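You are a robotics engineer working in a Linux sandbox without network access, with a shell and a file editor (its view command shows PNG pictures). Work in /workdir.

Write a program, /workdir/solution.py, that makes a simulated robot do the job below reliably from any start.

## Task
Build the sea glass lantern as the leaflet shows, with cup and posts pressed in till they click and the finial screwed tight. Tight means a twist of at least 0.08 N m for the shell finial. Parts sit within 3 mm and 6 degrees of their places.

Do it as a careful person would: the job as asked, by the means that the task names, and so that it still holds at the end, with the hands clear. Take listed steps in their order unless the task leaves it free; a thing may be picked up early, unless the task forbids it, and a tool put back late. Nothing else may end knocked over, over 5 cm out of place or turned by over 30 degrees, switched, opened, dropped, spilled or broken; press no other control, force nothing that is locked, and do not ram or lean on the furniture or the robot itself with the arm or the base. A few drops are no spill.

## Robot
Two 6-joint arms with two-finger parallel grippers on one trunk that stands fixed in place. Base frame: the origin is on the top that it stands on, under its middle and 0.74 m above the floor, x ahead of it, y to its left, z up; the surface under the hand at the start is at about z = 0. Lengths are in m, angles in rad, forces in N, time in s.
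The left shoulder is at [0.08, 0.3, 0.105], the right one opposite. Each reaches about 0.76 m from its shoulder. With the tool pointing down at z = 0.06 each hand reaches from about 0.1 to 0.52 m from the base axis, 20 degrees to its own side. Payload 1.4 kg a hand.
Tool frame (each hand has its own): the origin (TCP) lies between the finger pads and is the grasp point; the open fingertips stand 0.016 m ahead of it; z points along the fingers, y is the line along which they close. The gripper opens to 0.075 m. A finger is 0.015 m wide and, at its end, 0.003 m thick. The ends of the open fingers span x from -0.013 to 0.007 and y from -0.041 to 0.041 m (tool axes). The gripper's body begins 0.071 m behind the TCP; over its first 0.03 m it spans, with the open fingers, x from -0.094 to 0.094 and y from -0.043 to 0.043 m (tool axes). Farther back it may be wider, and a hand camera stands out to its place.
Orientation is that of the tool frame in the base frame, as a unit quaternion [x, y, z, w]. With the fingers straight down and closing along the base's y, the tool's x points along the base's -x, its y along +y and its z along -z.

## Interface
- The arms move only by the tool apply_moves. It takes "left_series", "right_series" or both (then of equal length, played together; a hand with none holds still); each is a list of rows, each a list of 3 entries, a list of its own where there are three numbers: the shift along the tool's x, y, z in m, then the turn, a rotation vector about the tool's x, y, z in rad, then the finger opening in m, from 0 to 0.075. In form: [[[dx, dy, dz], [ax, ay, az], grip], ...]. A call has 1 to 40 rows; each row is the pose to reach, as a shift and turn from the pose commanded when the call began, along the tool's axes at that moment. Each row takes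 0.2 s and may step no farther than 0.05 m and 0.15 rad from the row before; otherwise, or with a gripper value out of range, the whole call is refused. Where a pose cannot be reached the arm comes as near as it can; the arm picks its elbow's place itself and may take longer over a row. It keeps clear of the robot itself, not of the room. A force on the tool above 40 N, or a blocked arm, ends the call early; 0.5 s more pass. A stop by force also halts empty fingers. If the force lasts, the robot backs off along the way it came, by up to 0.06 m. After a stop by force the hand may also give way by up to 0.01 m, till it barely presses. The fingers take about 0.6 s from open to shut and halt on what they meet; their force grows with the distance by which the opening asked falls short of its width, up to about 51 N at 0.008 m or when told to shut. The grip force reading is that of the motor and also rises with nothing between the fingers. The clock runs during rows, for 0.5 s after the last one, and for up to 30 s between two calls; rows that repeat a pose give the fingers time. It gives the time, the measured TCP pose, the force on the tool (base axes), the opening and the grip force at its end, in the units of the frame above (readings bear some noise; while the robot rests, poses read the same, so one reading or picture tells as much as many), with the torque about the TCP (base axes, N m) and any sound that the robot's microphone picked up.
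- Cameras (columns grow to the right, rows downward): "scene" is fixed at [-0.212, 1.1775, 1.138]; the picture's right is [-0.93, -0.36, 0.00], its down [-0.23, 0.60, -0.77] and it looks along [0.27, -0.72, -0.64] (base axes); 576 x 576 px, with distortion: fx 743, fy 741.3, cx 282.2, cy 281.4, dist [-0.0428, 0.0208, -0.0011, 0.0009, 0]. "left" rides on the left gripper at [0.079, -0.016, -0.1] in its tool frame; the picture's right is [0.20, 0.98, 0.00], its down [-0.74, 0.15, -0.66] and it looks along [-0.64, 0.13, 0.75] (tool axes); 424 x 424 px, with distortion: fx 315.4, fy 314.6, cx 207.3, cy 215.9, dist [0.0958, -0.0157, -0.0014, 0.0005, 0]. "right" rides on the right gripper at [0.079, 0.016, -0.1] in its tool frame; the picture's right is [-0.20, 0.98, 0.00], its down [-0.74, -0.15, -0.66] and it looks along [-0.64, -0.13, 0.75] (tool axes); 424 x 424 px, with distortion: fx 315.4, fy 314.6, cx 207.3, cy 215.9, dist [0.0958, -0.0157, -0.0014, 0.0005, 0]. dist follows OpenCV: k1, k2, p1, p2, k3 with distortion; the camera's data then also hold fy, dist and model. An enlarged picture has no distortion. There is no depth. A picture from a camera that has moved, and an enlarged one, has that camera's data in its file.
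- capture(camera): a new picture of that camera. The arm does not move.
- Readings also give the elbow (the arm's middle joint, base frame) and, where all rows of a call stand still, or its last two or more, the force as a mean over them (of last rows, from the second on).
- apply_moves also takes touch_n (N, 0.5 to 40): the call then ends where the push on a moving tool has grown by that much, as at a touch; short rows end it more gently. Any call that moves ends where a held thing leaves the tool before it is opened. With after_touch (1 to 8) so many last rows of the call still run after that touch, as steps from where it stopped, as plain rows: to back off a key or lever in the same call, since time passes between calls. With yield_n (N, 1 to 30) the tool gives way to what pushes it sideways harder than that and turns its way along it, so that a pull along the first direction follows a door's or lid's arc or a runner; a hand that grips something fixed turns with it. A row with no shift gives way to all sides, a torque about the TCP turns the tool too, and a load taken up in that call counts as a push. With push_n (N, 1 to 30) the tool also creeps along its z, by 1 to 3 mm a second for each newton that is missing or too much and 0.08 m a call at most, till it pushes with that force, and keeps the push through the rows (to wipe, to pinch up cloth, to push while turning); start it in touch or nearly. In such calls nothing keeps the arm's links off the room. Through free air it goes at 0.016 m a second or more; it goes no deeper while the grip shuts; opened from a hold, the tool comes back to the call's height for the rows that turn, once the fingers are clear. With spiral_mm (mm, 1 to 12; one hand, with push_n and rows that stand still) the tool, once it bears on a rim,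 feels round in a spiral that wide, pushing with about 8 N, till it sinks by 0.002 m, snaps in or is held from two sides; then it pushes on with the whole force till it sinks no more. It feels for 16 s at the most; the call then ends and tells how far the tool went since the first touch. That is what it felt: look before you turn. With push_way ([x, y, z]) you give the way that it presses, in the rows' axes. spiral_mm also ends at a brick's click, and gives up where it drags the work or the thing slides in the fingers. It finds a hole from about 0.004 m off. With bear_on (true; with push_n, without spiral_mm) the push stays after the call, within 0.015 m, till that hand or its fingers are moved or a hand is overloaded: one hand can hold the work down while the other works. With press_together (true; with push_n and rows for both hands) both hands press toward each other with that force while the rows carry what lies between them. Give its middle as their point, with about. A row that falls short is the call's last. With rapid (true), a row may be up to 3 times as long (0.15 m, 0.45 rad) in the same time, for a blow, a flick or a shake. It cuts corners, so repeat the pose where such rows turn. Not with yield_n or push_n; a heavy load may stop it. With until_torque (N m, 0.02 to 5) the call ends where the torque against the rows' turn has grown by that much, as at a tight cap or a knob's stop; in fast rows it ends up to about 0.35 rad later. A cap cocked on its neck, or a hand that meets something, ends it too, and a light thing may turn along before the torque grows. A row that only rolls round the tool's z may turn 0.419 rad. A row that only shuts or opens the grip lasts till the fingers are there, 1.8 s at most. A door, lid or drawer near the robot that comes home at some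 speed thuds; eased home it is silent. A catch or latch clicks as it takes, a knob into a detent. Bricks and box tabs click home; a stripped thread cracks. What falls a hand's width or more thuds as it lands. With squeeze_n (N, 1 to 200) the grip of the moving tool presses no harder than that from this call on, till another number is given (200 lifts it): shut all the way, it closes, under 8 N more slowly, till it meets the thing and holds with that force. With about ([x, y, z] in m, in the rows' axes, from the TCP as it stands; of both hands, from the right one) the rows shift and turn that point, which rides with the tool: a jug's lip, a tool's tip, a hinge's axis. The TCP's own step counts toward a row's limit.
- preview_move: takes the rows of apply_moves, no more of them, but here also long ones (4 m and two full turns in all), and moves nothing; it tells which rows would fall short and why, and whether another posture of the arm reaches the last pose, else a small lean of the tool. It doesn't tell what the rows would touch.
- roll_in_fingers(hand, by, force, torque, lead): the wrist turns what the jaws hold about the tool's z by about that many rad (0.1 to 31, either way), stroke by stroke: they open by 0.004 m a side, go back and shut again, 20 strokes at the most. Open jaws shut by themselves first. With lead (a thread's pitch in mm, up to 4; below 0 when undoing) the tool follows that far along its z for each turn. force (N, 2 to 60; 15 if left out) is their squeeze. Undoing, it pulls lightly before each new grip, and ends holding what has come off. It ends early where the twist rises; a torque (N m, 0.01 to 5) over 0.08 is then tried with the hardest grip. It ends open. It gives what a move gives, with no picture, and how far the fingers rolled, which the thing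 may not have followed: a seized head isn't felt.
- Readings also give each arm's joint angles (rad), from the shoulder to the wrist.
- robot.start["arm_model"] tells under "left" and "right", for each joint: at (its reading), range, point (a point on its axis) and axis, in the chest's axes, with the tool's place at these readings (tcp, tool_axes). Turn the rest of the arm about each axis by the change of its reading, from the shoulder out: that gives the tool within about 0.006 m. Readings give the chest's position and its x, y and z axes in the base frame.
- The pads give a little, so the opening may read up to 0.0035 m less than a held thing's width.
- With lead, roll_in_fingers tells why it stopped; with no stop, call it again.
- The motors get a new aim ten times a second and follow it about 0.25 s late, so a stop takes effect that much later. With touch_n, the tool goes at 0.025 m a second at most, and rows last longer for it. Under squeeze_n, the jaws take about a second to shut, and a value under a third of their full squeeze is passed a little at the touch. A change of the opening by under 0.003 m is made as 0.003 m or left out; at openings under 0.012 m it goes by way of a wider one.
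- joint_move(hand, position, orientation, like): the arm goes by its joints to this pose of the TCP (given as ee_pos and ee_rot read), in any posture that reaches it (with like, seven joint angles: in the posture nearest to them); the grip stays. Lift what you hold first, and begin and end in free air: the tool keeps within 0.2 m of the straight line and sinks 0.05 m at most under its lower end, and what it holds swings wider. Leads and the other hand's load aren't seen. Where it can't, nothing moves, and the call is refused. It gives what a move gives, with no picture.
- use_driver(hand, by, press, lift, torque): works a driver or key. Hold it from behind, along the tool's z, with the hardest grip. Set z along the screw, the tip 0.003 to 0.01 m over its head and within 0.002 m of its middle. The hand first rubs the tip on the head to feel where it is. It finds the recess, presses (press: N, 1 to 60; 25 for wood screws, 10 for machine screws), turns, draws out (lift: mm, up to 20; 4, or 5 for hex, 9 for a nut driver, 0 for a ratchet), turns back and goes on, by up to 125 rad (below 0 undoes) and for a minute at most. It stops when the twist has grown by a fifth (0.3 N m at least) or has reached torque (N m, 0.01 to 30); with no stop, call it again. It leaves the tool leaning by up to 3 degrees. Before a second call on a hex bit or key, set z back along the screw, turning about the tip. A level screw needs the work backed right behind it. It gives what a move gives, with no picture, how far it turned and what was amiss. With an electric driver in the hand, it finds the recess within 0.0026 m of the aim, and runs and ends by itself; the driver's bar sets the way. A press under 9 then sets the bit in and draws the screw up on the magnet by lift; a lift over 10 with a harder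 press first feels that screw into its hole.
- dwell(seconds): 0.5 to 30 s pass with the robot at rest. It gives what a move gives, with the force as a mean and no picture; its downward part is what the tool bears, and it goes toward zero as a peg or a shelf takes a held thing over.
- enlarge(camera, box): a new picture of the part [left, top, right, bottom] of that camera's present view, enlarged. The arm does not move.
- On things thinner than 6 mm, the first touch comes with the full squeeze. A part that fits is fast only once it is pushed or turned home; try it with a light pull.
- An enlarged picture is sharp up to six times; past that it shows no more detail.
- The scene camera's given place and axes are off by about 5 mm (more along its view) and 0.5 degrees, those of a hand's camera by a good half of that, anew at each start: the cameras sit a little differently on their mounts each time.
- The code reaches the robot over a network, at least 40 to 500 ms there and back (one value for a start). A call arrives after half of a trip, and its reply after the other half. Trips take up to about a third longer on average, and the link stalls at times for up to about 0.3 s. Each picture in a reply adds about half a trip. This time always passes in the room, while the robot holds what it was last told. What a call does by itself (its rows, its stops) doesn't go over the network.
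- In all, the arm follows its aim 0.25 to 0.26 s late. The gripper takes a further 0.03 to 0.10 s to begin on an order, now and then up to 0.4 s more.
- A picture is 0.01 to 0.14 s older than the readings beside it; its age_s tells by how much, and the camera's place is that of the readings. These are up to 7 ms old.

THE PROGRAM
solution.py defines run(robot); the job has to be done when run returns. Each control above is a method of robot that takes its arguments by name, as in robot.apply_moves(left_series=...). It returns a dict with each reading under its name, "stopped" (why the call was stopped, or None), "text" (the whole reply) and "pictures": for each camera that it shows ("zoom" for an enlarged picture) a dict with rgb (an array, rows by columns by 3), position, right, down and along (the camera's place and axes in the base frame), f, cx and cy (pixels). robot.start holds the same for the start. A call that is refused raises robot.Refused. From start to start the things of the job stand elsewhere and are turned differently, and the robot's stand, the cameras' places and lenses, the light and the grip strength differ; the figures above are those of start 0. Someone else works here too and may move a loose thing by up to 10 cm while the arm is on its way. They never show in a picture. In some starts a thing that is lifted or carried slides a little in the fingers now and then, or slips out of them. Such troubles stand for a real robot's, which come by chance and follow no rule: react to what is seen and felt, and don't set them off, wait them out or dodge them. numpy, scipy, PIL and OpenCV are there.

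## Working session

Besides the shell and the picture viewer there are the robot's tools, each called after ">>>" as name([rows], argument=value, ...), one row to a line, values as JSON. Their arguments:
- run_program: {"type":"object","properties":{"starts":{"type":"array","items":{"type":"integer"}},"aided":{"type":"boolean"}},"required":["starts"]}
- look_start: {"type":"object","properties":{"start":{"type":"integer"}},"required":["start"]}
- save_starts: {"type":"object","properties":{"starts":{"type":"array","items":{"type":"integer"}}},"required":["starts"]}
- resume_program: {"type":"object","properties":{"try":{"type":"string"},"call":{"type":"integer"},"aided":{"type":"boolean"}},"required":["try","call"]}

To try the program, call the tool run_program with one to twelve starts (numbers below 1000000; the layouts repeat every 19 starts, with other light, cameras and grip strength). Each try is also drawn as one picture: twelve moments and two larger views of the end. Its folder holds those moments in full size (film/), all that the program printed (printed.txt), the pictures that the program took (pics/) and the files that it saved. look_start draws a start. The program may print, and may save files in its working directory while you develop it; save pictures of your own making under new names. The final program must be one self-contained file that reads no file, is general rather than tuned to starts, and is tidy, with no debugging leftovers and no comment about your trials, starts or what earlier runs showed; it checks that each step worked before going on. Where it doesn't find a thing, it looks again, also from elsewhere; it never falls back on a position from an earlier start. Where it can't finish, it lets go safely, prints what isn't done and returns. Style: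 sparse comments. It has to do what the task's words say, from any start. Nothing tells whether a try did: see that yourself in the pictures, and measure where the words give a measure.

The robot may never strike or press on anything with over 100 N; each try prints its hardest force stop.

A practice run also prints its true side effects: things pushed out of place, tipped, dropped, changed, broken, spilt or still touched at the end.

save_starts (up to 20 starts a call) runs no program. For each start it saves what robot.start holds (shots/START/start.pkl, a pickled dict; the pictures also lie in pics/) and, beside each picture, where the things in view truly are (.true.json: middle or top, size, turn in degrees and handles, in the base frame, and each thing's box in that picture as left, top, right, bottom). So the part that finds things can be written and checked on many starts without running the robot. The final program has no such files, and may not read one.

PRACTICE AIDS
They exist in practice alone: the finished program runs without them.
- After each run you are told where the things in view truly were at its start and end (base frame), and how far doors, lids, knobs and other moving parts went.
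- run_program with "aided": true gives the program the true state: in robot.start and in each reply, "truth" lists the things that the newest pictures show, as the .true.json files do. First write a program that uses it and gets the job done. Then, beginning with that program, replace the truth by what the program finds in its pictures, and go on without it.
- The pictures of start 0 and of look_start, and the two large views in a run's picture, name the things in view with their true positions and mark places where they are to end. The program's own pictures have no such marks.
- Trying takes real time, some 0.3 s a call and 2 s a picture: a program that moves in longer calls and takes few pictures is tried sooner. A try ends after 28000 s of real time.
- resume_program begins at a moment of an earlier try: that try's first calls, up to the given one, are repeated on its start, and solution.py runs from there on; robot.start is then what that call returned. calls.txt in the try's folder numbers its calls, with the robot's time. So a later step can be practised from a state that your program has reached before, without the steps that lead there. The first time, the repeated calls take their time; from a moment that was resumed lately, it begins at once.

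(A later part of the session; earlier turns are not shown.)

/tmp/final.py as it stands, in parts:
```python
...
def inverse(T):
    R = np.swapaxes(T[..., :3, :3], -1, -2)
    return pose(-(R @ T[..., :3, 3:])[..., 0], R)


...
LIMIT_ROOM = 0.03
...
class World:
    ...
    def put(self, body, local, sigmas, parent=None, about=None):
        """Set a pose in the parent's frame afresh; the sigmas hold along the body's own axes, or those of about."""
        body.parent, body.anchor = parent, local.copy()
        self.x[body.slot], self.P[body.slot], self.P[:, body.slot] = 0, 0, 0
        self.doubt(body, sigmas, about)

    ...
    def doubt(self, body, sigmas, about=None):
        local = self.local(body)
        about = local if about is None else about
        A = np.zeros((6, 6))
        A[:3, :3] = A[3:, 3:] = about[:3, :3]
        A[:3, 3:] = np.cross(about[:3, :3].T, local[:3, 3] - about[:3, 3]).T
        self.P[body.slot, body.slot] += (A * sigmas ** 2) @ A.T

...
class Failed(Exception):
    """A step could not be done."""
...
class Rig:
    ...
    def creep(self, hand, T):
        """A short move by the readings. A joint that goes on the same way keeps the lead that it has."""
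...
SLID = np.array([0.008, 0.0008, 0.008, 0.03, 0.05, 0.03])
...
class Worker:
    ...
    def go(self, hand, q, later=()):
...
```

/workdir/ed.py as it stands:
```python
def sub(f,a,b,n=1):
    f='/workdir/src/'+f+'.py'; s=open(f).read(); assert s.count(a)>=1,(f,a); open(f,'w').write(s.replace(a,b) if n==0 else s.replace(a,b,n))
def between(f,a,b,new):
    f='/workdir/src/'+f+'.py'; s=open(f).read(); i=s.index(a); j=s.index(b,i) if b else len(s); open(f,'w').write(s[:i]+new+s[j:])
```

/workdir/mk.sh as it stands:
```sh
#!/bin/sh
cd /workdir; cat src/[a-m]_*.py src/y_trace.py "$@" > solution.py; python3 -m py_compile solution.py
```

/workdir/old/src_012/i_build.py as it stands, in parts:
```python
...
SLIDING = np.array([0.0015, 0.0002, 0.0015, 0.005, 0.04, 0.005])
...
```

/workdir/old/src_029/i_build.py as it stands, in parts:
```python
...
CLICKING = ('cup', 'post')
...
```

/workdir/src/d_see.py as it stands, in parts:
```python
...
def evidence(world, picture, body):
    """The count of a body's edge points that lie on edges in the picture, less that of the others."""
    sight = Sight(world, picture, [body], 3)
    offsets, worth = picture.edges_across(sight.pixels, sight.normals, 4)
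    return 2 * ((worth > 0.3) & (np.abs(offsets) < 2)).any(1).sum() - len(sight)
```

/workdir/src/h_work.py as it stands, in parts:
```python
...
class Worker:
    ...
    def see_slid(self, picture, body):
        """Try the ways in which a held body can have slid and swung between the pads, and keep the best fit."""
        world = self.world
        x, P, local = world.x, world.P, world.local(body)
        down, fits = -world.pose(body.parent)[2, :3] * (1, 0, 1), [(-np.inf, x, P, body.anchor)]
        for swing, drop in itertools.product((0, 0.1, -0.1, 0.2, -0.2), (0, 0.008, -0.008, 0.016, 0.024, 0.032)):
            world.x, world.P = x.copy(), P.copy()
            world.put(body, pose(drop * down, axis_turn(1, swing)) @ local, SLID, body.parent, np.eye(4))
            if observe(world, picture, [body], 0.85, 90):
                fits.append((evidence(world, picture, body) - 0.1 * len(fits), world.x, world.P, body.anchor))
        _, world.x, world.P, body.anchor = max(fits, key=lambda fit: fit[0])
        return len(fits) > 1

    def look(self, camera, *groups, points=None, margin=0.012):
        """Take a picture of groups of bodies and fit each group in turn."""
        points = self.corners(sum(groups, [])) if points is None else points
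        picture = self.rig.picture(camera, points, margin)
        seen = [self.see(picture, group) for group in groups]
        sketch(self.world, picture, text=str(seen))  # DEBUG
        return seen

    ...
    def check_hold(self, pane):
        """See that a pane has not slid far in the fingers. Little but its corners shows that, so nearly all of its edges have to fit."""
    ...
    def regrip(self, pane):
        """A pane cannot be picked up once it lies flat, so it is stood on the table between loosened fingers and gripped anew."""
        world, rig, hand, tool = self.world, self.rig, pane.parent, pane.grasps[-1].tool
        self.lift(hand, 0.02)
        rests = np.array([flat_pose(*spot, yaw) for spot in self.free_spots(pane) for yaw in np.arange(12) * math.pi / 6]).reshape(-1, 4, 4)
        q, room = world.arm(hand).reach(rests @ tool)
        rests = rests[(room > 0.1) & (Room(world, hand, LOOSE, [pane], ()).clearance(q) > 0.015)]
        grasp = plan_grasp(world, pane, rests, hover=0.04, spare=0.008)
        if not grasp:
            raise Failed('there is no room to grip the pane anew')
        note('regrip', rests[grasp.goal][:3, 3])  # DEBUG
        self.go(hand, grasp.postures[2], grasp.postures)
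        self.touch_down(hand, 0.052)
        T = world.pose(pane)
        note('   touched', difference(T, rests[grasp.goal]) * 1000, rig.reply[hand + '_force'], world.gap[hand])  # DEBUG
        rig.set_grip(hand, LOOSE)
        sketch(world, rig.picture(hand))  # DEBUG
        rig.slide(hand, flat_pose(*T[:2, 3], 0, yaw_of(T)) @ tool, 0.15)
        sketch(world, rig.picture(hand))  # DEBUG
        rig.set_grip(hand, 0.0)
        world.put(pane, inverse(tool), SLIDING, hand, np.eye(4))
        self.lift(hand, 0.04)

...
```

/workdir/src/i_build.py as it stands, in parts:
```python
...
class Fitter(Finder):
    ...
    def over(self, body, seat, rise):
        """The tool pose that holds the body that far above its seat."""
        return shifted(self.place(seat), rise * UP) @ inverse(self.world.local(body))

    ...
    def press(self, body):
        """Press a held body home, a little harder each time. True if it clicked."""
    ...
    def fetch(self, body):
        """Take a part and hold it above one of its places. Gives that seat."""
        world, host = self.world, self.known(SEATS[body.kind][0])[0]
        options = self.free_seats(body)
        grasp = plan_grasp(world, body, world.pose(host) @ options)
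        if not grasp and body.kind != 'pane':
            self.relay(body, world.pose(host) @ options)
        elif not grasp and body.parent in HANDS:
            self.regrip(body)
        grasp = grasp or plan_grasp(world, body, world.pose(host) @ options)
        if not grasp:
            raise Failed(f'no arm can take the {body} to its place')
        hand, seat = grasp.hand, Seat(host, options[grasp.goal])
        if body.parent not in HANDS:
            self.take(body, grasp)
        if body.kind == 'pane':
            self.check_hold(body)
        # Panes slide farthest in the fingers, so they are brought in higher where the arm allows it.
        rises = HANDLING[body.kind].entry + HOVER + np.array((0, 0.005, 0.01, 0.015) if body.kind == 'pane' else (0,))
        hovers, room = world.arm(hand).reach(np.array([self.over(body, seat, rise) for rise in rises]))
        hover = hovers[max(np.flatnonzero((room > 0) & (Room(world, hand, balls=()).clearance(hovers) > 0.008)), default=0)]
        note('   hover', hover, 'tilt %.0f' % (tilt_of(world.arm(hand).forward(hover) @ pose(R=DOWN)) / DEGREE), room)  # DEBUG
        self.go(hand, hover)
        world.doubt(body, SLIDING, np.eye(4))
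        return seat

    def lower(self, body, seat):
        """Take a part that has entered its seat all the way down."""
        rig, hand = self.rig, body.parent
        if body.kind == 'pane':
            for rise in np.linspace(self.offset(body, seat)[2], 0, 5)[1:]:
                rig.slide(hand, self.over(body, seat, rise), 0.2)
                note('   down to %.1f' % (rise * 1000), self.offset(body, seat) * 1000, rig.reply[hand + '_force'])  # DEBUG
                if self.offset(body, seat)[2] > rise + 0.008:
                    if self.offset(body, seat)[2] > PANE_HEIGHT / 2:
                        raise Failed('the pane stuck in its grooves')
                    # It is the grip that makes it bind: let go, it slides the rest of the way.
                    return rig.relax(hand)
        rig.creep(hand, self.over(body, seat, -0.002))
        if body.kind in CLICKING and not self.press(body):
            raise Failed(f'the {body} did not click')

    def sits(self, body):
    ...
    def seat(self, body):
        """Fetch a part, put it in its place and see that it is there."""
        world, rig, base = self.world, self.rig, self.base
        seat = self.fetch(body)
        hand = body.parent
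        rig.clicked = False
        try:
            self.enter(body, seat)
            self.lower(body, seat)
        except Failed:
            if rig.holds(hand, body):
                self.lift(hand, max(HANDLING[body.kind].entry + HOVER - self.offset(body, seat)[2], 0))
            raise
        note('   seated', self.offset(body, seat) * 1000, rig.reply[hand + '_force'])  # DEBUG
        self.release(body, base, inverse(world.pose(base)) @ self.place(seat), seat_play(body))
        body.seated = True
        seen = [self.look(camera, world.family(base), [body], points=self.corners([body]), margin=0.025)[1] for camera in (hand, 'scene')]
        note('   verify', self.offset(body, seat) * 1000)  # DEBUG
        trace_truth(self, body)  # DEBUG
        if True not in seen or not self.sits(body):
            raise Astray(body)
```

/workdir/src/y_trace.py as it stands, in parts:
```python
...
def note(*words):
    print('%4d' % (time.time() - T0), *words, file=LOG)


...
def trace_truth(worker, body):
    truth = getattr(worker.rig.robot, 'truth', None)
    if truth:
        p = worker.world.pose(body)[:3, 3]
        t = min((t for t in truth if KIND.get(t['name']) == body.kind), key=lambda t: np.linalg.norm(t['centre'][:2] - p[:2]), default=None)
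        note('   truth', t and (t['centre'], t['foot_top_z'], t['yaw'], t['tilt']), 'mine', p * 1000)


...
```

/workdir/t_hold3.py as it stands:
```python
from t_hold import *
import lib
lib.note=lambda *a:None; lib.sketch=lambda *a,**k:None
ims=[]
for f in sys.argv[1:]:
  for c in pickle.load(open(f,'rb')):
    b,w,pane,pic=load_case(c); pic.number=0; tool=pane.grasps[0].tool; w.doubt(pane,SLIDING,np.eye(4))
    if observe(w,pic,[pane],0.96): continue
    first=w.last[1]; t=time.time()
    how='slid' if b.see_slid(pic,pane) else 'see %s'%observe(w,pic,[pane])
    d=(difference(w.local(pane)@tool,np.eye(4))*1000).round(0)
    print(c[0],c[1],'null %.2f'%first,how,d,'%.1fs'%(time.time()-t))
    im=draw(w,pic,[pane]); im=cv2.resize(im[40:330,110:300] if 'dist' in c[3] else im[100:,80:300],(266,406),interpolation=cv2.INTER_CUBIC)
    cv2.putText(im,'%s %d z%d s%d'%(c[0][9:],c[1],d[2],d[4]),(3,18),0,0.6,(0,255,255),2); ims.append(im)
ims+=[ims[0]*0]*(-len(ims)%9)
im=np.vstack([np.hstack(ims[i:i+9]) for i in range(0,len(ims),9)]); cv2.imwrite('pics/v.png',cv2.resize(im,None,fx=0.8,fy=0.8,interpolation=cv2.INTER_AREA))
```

View /workdir/pics/v.png

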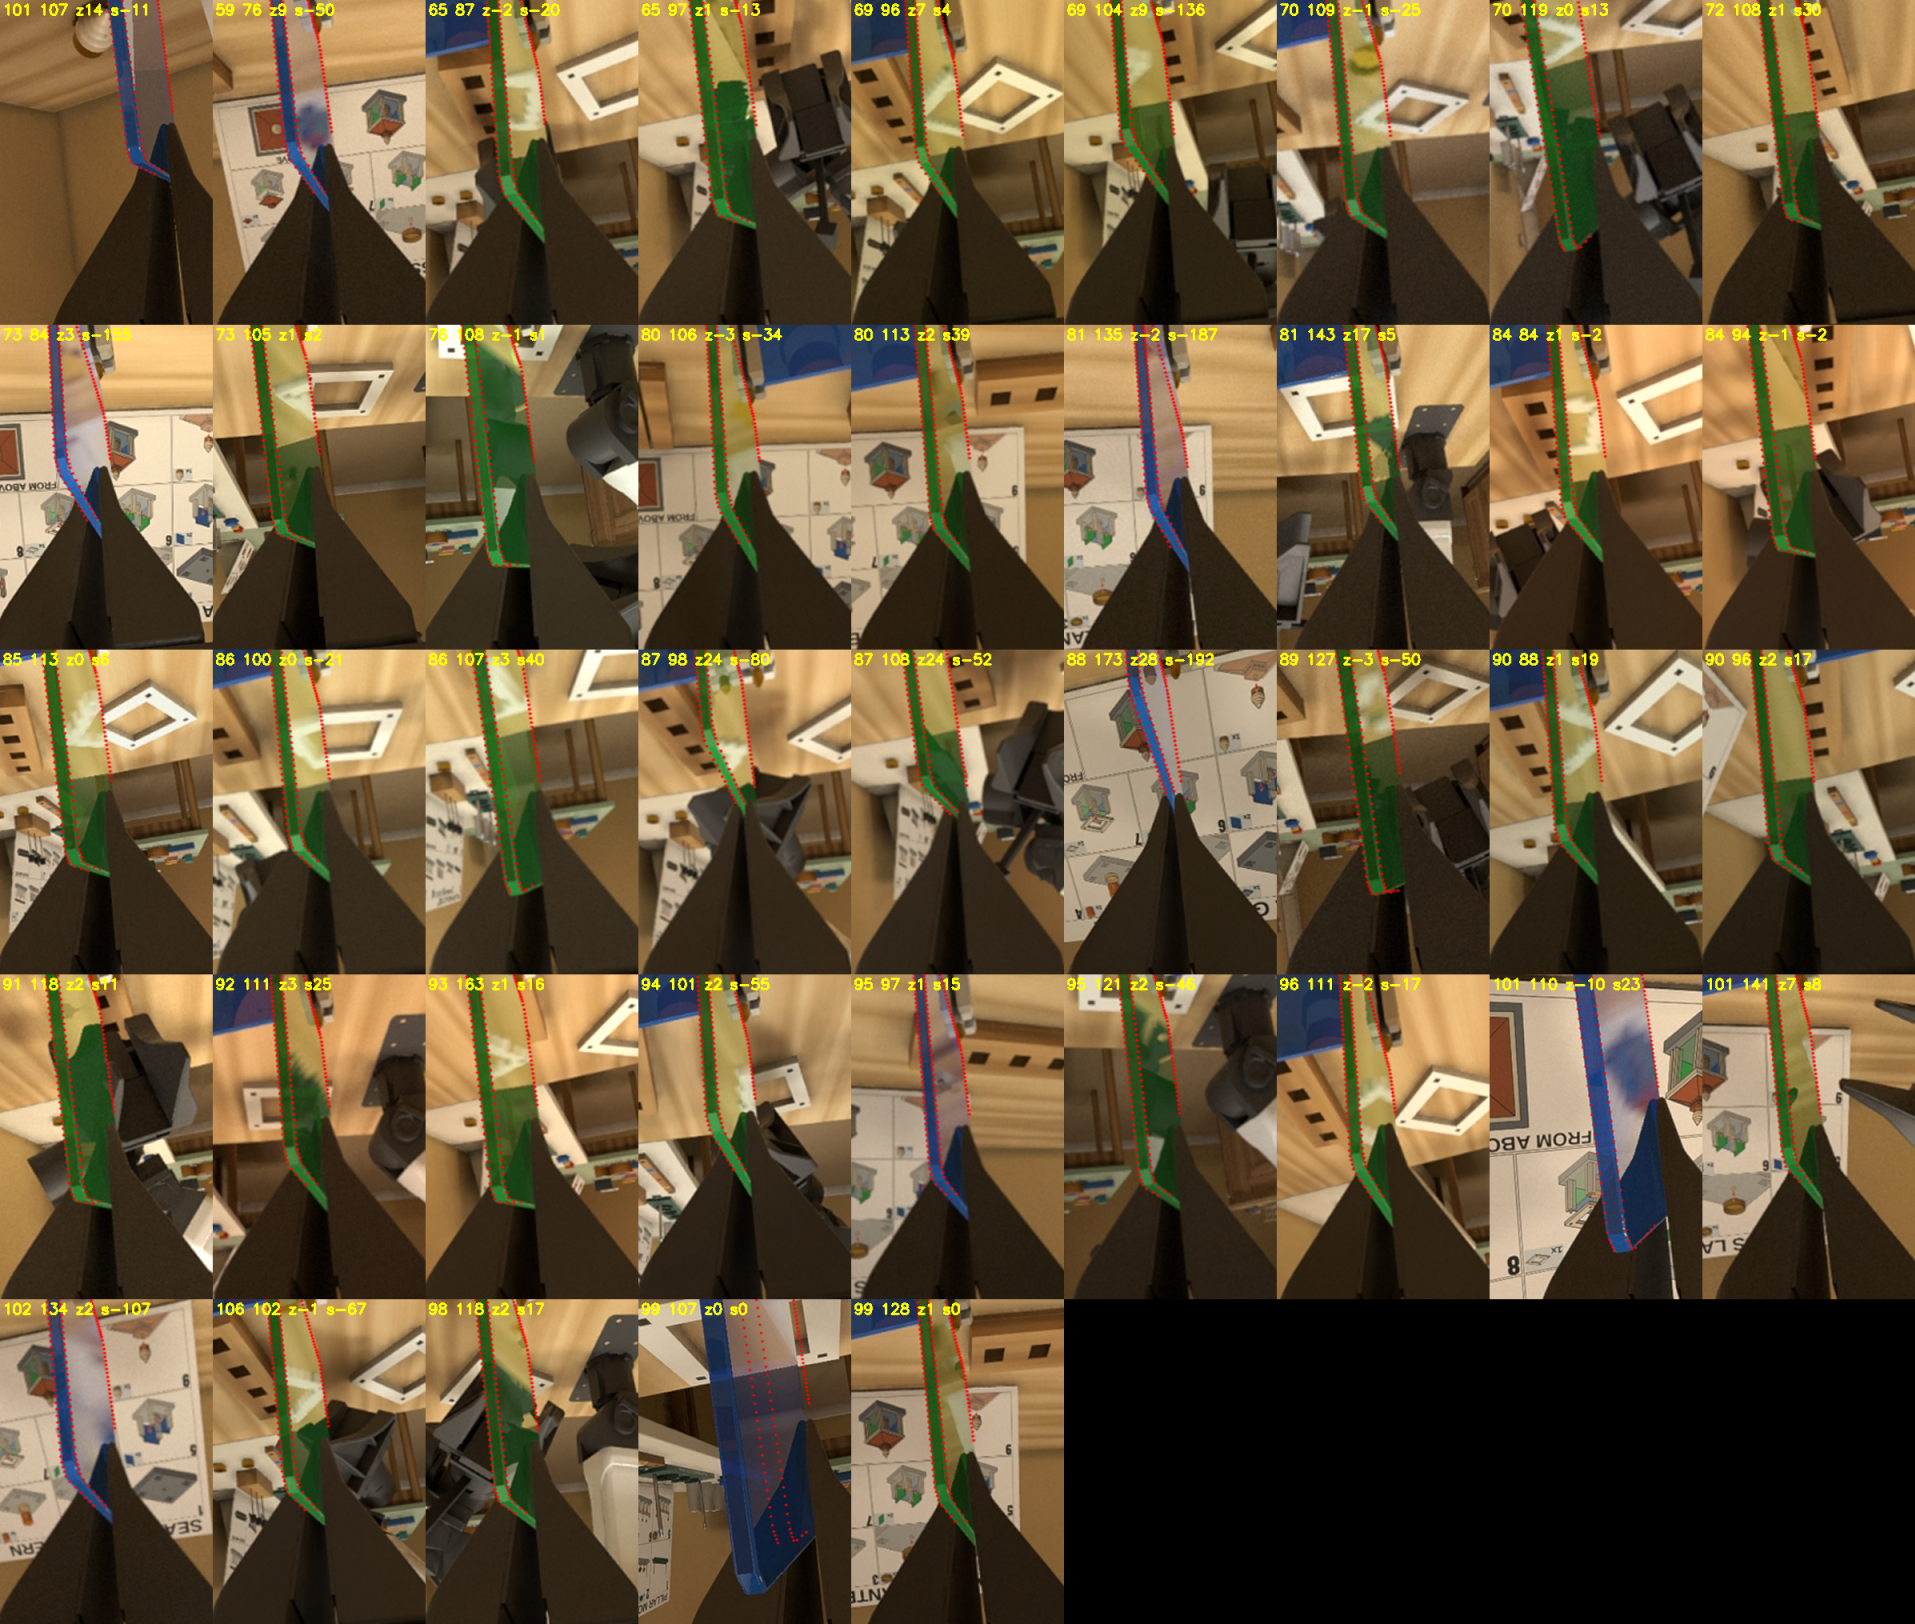

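```bash
cd /workdir && python3 - <<'EOF'
from ed import *
sub('h_work', "(0, 0.008, -0.008, 0.016, 0.024, 0.032)):", "np.arange(-2, 5) * 0.008):")
sub('h_work', "evidence(world, picture, body) - 0.1 * len(fits),", "evidence(world, picture, body) - 80 * abs(swing) - 100 * abs(drop),")
sub('h_work', "        world.put(pane, inverse(tool), SLIDING, hand, np.eye(4))\n", "        world.put(pane, inverse(tool), SLID, hand, np.eye(4))\n")
sub('i_build', """        self.go(hand, hover)
        world.doubt(body, SLIDING, np.eye(4))
        return seat
""", """        if room[0] < -LIMIT_ROOM:
            raise Failed(f'the {body} has slid too far in the fingers')
        self.go(hand, hover)
        if body.kind == 'pane':
            self.check_hold(body)
        world.doubt(body, SLIDING, np.eye(4))
        return seat
""")
sub('i_build', """        rig.creep(hand, self.over(body, seat, -0.002))
        if body.kind in CLICKING and not self.press(body):
            raise Failed(f'the {body} did not click')
""", """        rig.creep(hand, self.over(body, seat, -0.002))
""")
sub('i_build', """        note('   seated', self.offset""", """        body.seated = body.kind not in CLICKING or self.press(body)
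        note('   seated', self.offset""")
sub('i_build', """        body.seated = True
        seen = [self.look(camera""", """        seen = [self.look(camera""")
sub('i_build', """        trace_truth(self, body)  # DEBUG
""", """        trace_truth(self, body)  # DEBUG
        if not body.seated:
            # A slanting hand cannot press hard; from its socket the part can be taken with a more upright one.
            raise Failed(f'the {body} did not click')
""")
EOF
OMP_NUM_THREADS=1 python3 t_hold3.py /tmp/holdset.pkl /tmp/hovset.pkl | awk '{printf "%s | ", $0; if (NR%2==0) print ""}' | sed 's/0[23][0-9]_start//g; s/  */ /g'; sed -n '/def seat(self/,$p' src/i_build.py
```

```text
101 107 null 0.91 slid [ 8. 0. 14. -7. -11. 9.] 2.1s | 59 76 null 0.86 slid [ 5. -0. 11. 1. -15. -1.] 2.0s | 
65 87 null 0.95 slid [-2. -0. -1. -3. 1. 4.] 1.9s | 65 97 null 0.96 slid [ 0. -0. 1. -2. -3. 0.] 1.9s | 
69 96 null 0.88 slid [ 4. -0. 5. -1. -18. -2.] 2.1s | 69 104 null 0.87 slid [ 7. -1. 11. -6. -111. 2.] 2.2s | 
70 109 null 0.92 slid [-2. -0. 1. -3. 15. 0.] 2.0s | 70 119 null 0.94 slid [-4. -0. 0. -1. 13. 1.] 2.0s | 
72 108 null 0.93 slid [-2. -0. -0. -3. 5. 4.] 2.0s | 73 84 null 0.91 slid [ 4. -0. 5. 2. -37. -1.] 2.0s | 
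73 105 null 0.94 slid [ 0. -0. 1. 1. 2. 1.] 2.1s | 76 108 null 0.95 slid [-2. -0. -1. 0. 1. 2.] 2.3s | 
80 106 null 0.95 slid [-1. -0. -1. -2. 3. 1.] 2.3s | 80 113 null 0.94 slid [-2. -0. -1. -1. 5. 3.] 2.1s | 
81 135 null 0.96 slid [ 2. -0. 1. -1. -41. 3.] 2.2s | 81 143 null 0.88 slid [ 9. -0. 17. 1. 5. 6.] 2.3s | 
84 84 null 0.94 slid [-1. -0. 1. -4. -2. 2.] 2.1s | 84 94 null 0.95 slid [ 1. -0. -0. -4. 17. 2.] 2.2s | 
85 113 null 0.96 slid [ 2. -0. 0. 2. 6. 4.] 2.1s | 86 100 null 0.94 slid [-1. -0. 2. -4. 6. 2.] 2.0s | 
86 107 null 0.92 slid [-3. -0. 1. -5. 20. 3.] 2.0s | 87 98 null 0.72 slid [ 15. -0. 26. 3. -45. -6.] 2.1s | 
87 108 null 0.74 slid [ 12. -0. 25. 4. -31. -12.] 2.1s | 88 173 null 0.70 slid [ 14. -0. 28. 33. -192. -12.] 2.1s | 
89 127 null 0.96 slid [-3. -0. -1. -1. -8. -3.] 1.7s | 90 88 null 0.95 slid [-0. -0. 0. -1. 6. 3.] 2.1s | 
90 96 null 0.91 slid [-2. -0. 2. -5. 17. 1.] 2.1s | 91 118 null 0.95 slid [ 1. -0. 1. -0. 4. 3.] 2.3s | 
92 111 null 0.92 slid [ 0. -0. 1. 0. 15. 1.] 2.1s | 93 163 null 0.96 slid [ 0. -0. 1. -1. 16. 2.] 2.3s | 
94 101 null 0.95 slid [ 2. -0. 4. -1. -34. 1.] 2.0s | 95 97 null 0.94 slid [-2. -0. 1. -3. 15. 4.] 2.2s | 
95 121 null 0.93 slid [ 1. -0. 2. -1. -46. 6.] 2.2s | 96 111 null 0.96 slid [ -2. -0. -3. 1. -16. -2.] 2.2s | 
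101 110 null 0.96 slid [ 5. -0. -10. -7. 23. 8.] 2.2s | 101 141 null 0.95 slid [ 2. -0. 4. -2. -25. 9.] 2.3s | 
102 134 null 0.93 slid [ 2. -0. 5. -2. -73. -2.] 2.1s | 106 102 null 0.94 slid [-1. -0. 2. -1. -2. 1.] 2.1s | 
98 118 null 0.95 slid [ 0. -0. 1. 1. 4. 1.] 2.2s | 99 107 null 0.66 see False [0. 0. 0. 0. 0. 0.] 2.3s | 
99 128 null 0.96 slid [ 0. -0. 1. -1. -0. -0.] 2.3s |     def seat(self, body):
        """Fetch a part, put it in its place and see that it is there."""
        world, rig, base = self.world, self.rig, self.base
        seat = self.fetch(body)
        hand = body.parent
        rig.clicked = False
        try:
            self.enter(body, seat)
            self.lower(body, seat)
        except Failed:
            if rig.holds(hand, body):
                self.lift(hand, max(HANDLING[body.kind].entry + HOVER - self.offset(body, seat)[2], 0))
            raise
        body.seated = body.kind not in CLICKING or self.press(body)
        note('   seated', self.offset(body, seat) * 1000, rig.reply[hand + '_force'])  # DEBUG
        self.release(body, base, inverse(world.pose(base)) @ self.place(seat), seat_play(body))
        seen = [self.look(camera, world.family(base), [body], points=self.corners([body]), margin=0.025)[1] for camera in (hand, 'scene')]
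        note('   verify', self.offset(body, seat) * 1000)  # DEBUG
        trace_truth(self, body)  # DEBUG
        if not body.seated:
            # A slanting hand cannot press hard; from its socket the part can be taken with a more upright one.
            raise Failed(f'the {body} did not click')
        if True not in seen or not self.sits(body):
            raise Astray(body)
```

```bash
cd /workdir && ./mk.sh && wc -l solution.py && python3 final.py /tmp/final_check.py && wc -l /tmp/final_check.py && ls runs | tail -5
```

```text
2571 solution.py
unused: []
unused in cost {'q'}
unused in cost {'q'}
undefined: []
2419 lines; longest 165 ; over 140: 15
2419 /tmp/final_check.py
038_start107
038_start108
038_start97
038_start98
038_start99
```

```bash
cd /workdir && cat src/i_build.py
```

```text
# ---------------------------------------------------------------- putting parts in their places

# For each kind, the part that bears it and its places on that part.
SEATS = {'cup': ('base', flat_pose(0, 0, BASE_TOP)[None]), 'candle': ('cup', flat_pose(0, 0, CUP_FLOOR)[None]),
         'post': ('base', pose(square(PITCH, SOCKET_FLOOR))),
         'pane': ('base', np.array([flat_pose(0, 0, 0, k * math.pi / 2) @ flat_pose(0, PITCH, BASE_TOP) for k in (0, 2, 1, 3)])),
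         'frame': ('base', flat_pose(0, 0, SOCKET_FLOOR + POST_SHOULDER)[None]), 'roof': ('frame', flat_pose(0, 0, 0.004)[None]),
         'finial': ('roof', flat_pose(0, 0, ROOF_TOP)[None])}
Seat = collections.namedtuple('Seat', 'host local')


def seat_play(body):
    """How far a part may stray from its seat when the fingers open."""
    return spread(0.0003, 0.0015, 0.3, 0.3) if body.kind == 'pane' else spread(0.001, 0.002, 1.5, 2)


def seats_on_base(kind):
    host, seats = SEATS[kind]
    return seats if host == 'base' else seats_on_base(host)[0] @ seats


class Fitter(Finder):
    """Puts parts on the base."""

    @property
    def base(self):
        return self.world.all('base')[0]

    @property
    def panes(self):
        """The two blue panes, then the two green ones."""
        return sorted(self.world.all('pane'), key=lambda pane: -pane.blueness)

    def stands(self):
        """Poses for the base from which the arms reach all seats, the best first."""
        world, now = self.world, self.world.pose(self.base)
        steps = [(0.0, 0.0)] + [r * p[:2] for r in (0.022, 0.045, 0.07, 0.1) for p in circle(1, 0, 12)]
        stands, costs = [now], [-0.25]
        for step, slack in itertools.product(steps, (-0.15, 0, 0.15)):
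            x, y = now[:2, 3] + step
            by = wrap(math.atan2(y - FOOT['right'][1], x - FOOT['right'][0]) + math.pi / 4 + slack - yaw_of(now), math.pi / 2)
            stands.append(flat_pose(x, y, 0, yaw_of(now) + by))
            costs.append(0.3 * abs(by) + 4 * np.linalg.norm(step))
        stands, costs = np.array(stands), np.array(costs)
        for kind in ('post', 'pane', 'frame', 'roof'):
            some = self.known(kind)[::3]
            for body in some:
                goals = variants(body.shape, stands[:, None] @ seats_on_base(kind))
                costs += ease(world, kind, world.pose(body), goals).max(1) / len(some)
        rest = [body for body in world.things() if body not in world.family(self.base) and body.parent is None]
        around = np.vstack([apply(world.pose(body), body.shape.skin) for body in rest] + [POLE[:1, :3] + circle(0.065, 0)]
                           + [FOOT[hand] + rectangle(x, 0.04, 0) for hand in HANDS for x in (0.03, 0.05)]) * (1, 1, 0) + 0.012 * UP
        for k in np.flatnonzero(np.isfinite(costs))[1:]:
            gaps = self.base.shape.distance(apply(inverse(line(now, stands[k], 8)), around)).min(1)
            costs[k] += np.inf if gaps[1:].min() < min(0.008, gaps[0]) else 20 * max(0.035 - gaps[-1], 0)
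        return [stands[k] for k in np.argsort(costs) if np.isfinite(costs[k])]

    def serves(self, stand):
        """Whether the panes, which are the hardest to place, can reach all their seats on a base that stands there."""
        return all(plan_grasp(self.world, pane, variants(pane.shape, stand @ seat), spare=0.008)
                   for seat in SEATS['pane'][1] for pane in self.known('pane')[::3])

    def place_base(self):
        """Slide and turn the base till all its seats are in good reach."""
        world, rig, base = self.world, self.rig, self.base
        for _ in range(4):
            now = world.pose(base)
            for stand in filter(self.serves, self.stands()[:40]):
                if np.allclose(stand, now):
                    return
                grasp = plan_grasp(world, base, stand[None], hover=0.0)
                if grasp:
                    break
            else:
                raise Failed('there is no place for the base from which its seats are in reach')
            note('base from', now[:2, 3] * 1000, 'by', difference(stand, now) * 1000)  # DEBUG
            self.take(base, grasp)
            hand, grip, arm = grasp.hand, inverse(world.local(base)), world.arm(grasp.hand)
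            way = arm.solve(line(world.pose(base), shifted(stand, world.pose(base)[2, 3] * UP), 12)[1:] @ grip)
            self.make_way(hand, way[::2])
            rig.follow(hand, way, 0.25)
            for _ in range(3):
                lag = np.clip(arm.solve(stand @ grip) - world.joints(hand), -0.06, 0.06)
                rig.send(hand, np.linspace(rig.aim[hand], rig.aim[hand] + lag, 5)[1:])
            rig.relax(hand)
            T = world.pose(base)
            self.release(base, None, flat_pose(*T[:2, 3], 0, yaw_of(T)), spread(0.006, 0.0002, 0.1, 5))
            if not self.look(hand, world.family(base))[0]:
                raise Astray(base)
            note('base missed by', difference(world.pose(base), stand) * 1000)  # DEBUG

    def place(self, seat):
        return self.world.pose(seat.host) @ seat.local

    def offset(self, body, seat):
        return difference(self.world.pose(body), self.place(seat))

    def over(self, body, seat, rise):
        """The tool pose that holds the body that far above its seat."""
        return shifted(self.place(seat), rise * UP) @ inverse(self.world.local(body))

    def meeting(self, body, seat):
        """Points on the foot of a held body, and where they are to enter."""
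        foot = body.shape.corners[body.shape.corners[:, 2] < 0.012]
        mouth = shifted(self.place(seat), HANDLING[body.kind].entry * UP)
        return np.vstack([apply(self.world.pose(body), foot), apply(mouth, foot)])

    def sight_in(self, body, seat, margin=0.025, last_try=False):
        """Look at a held body together with its seat, with every camera that has them in view."""
        world, hand, points = self.world, body.parent, self.meeting(body, seat)
        verdicts = []
        for camera in (hand, 'scene', other(hand)):
            if camera == hand or self.in_view(camera, points, [body, seat.host]).mean() > 0.5:
                verdicts.append(self.look(camera, world.family(self.base), [body], points=points, margin=margin if camera == hand else 0.03))
                note('   sight', camera, verdicts[-1], self.offset(body, seat) * 1000, '+-%.2f' % (1000 * world.doubt_between(body, seat.host, points.mean(0))[0]))  # DEBUG
        for thing, seen in zip((self.base, body), zip(*verdicts)):
            if False in seen and True not in seen:
                if last_try:
                    raise Astray(thing)
                self.call_observer(body, seat)
                return self.sight_in(body, seat, 0.1, True)

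    def call_observer(self, body, seat):
        """Bring the other hand's camera to where it looks across the direction that is most in doubt."""
        world, hand, points = self.world, body.parent, self.meeting(body, seat)
        middle = points.mean(0)
        doubtful = world.doubt_between(body, seat.host, middle)[1]
        tools = [self.over(body, seat, 0), backed_off(self.over(body, seat, 0)), world.pose(hand)]

        def cost(q, eyes):
            return 2 * (unit(eyes - middle) @ doubtful) ** 2 + 3 * np.linalg.norm(eyes - middle, axis=1)

        self.watch(other(hand), points, cost, (0.16, 0.4), (15, 55), self.swept(hand, world.arm(hand).solve(np.array(tools))), [body, seat.host])

    def aim_at(self, body, seat, scatter):
        """Bring a held body just above the mouth of its seat, off by a chance amount. Gives that amount."""
        rig, hand, entry = self.rig, body.parent, HANDLING[body.kind].entry
        stray = np.r_[self.random.normal(0, scatter, 2), 0]
        if self.world.arm(hand).reach(self.over(body, seat, entry + 0.004))[1] < -LIMIT_ROOM:
            raise Failed(f'the {body} has slid too far in the fingers')
        rig.slide(hand, self.over(body, seat, entry + 0.007), 0.2)
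        rig.creep(hand, shifted(self.over(body, seat, entry + 0.004), stray))
        self.sight_in(body, seat)
        rig.nudge(hand, shifted(self.over(body, seat, entry + 0.002), stray), self.world.local(body)[:3, 3])
        note('   aimed', self.offset(body, seat) * 1000)  # DEBUG
        return stray

    def enter(self, body, seat):
        """Lower a held body from above its seat till it has slipped in."""
        world, rig, hand, entry = self.world, self.rig, body.parent, HANDLING[body.kind].entry
        depth = 0.022 if body.kind == 'pane' else entry
        self.sight_in(body, seat, 0.1)
        for attempt in range(7):
            if attempt in (1, 4) or (attempt == 0 and world.doubt_between(body, seat.host, self.place(seat)[:3, 3])[0] > 0.001):
                self.call_observer(body, seat)
                self.sight_in(body, seat)
            stray = self.aim_at(body, seat, 0.0003 * max(attempt - 1, 0))
            for rise in np.linspace(entry - 0.002, entry - depth, int(depth / 0.006) + 2):
                rig.creep(hand, shifted(self.over(body, seat, rise), stray))
                note('   down to %.1f' % (rise * 1000), self.offset(body, seat) * 1000, rig.reply[hand + '_force'])  # DEBUG
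                if self.offset(body, seat)[2] > rise + 0.005:
                    break
            if self.offset(body, seat)[2] < entry - 0.55 * depth:
                return
            rig.slide(hand, self.over(body, seat, entry + 0.01), 0.2)
            world.doubt(body, SLIDING, np.eye(4))
        raise Failed(f'the {body} would not go into its place')

    def press(self, body):
        """Press a held body home, a little harder each time. True if it clicked."""
        rig, hand = self.rig, body.parent
        rest, force = rig.aim[hand], 0
        for more in (10, 17, 24, 31, 37):
            if rig.clicked:
                break
            if rig.lean(hand, rest, self.world.pose(body)[:3, 3], force, more):
                return rig.clicked
            force = more
            note('   press', force, rig.reply[hand + '_force'], rig.clicked)  # DEBUG
        rig.lean(hand, rest, self.world.pose(body)[:3, 3], force, 0)
        return rig.clicked

    def free_seats(self, body):
        """The places on its host that are still open to a part. Panes of one colour go opposite each other."""
        world, places = self.world, SEATS[body.kind][1]
        if body.kind == 'pane':
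            places = places[:2] if body in self.panes[:2] else places[2:]
        taken = [world.local(part)[:3, 3] for part in world.children(self.base) if part.kind == body.kind and part.seated]
        places = [place for place in places if all(np.linalg.norm(place[:3, 3] - spot) > 0.02 for spot in taken)]
        return variants(body.shape, np.array(places)).reshape(-1, 4, 4)

    def fetch(self, body):
        """Take a part and hold it above one of its places. Gives that seat."""
        world, host = self.world, self.known(SEATS[body.kind][0])[0]
        options = self.free_seats(body)
        grasp = plan_grasp(world, body, world.pose(host) @ options)
        if not grasp and body.kind != 'pane':
            self.relay(body, world.pose(host) @ options)
        elif not grasp and body.parent in HANDS:
            self.regrip(body)
        grasp = grasp or plan_grasp(world, body, world.pose(host) @ options)
        if not grasp:
            raise Failed(f'no arm can take the {body} to its place')
        hand, seat = grasp.hand, Seat(host, options[grasp.goal])
        if body.parent not in HANDS:
            self.take(body, grasp)
        if body.kind == 'pane':
            self.check_hold(body)
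        # Panes slide farthest in the fingers, so they are brought in higher where the arm allows it.
        rises = HANDLING[body.kind].entry + HOVER + np.array((0, 0.005, 0.01, 0.015) if body.kind == 'pane' else (0,))
        hovers, room = world.arm(hand).reach(np.array([self.over(body, seat, rise) for rise in rises]))
        hover = hovers[max(np.flatnonzero((room > 0) & (Room(world, hand, balls=()).clearance(hovers) > 0.008)), default=0)]
        note('   hover', hover, 'tilt %.0f' % (tilt_of(world.arm(hand).forward(hover) @ pose(R=DOWN)) / DEGREE), room)  # DEBUG
        if room[0] < -LIMIT_ROOM:
            raise Failed(f'the {body} has slid too far in the fingers')
        self.go(hand, hover)
        if body.kind == 'pane':
            self.check_hold(body)
        world.doubt(body, SLIDING, np.eye(4))
        return seat

    def lower(self, body, seat):
        """Take a part that has entered its seat all the way down."""
        rig, hand = self.rig, body.parent
        if body.kind == 'pane':
            for rise in np.linspace(self.offset(body, seat)[2], 0, 5)[1:]:
                rig.slide(hand, self.over(body, seat, rise), 0.2)
                note('   down to %.1f' % (rise * 1000), self.offset(body, seat) * 1000, rig.reply[hand + '_force'])  # DEBUG
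                if self.offset(body, seat)[2] > rise + 0.008:
                    if self.offset(body, seat)[2] > PANE_HEIGHT / 2:
                        raise Failed('the pane stuck in its grooves')
                    # It is the grip that makes it bind: let go, it slides the rest of the way.
                    return rig.relax(hand)
        rig.creep(hand, self.over(body, seat, -0.002))

    def sits(self, body):
        """Whether a part that was put on the base is within bounds of a seat."""
        goals = variants(body.shape, seats_on_base(body.kind)).reshape(-1, 4, 4)
        misses = np.array([difference(self.world.local(body), goal) for goal in goals])
        limits = np.array([0.003, 0.003, 0.0035, 0.09, 0.09, 0.09 if body.shape.period else np.inf])
        misses[:, 2] = np.maximum(misses[:, 2], 0)
        return (np.abs(misses) < limits).all(1).any()

    def seat(self, body):
        """Fetch a part, put it in its place and see that it is there."""
        world, rig, base = self.world, self.rig, self.base
        seat = self.fetch(body)
        hand = body.parent
        rig.clicked = False
        try:
            self.enter(body, seat)
            self.lower(body, seat)
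        except Failed:
            if rig.holds(hand, body):
                self.lift(hand, max(HANDLING[body.kind].entry + HOVER - self.offset(body, seat)[2], 0))
            raise
        body.seated = body.kind not in CLICKING or self.press(body)
        note('   seated', self.offset(body, seat) * 1000, rig.reply[hand + '_force'])  # DEBUG
        self.release(body, base, inverse(world.pose(base)) @ self.place(seat), seat_play(body))
        seen = [self.look(camera, world.family(base), [body], points=self.corners([body]), margin=0.025)[1] for camera in (hand, 'scene')]
        note('   verify', self.offset(body, seat) * 1000)  # DEBUG
        trace_truth(self, body)  # DEBUG
        if not body.seated:
            # A slanting hand cannot press hard; from its socket the part can be taken with a more upright one.
            raise Failed(f'the {body} did not click')
        if True not in seen or not self.sits(body):
            raise Astray(body)
```

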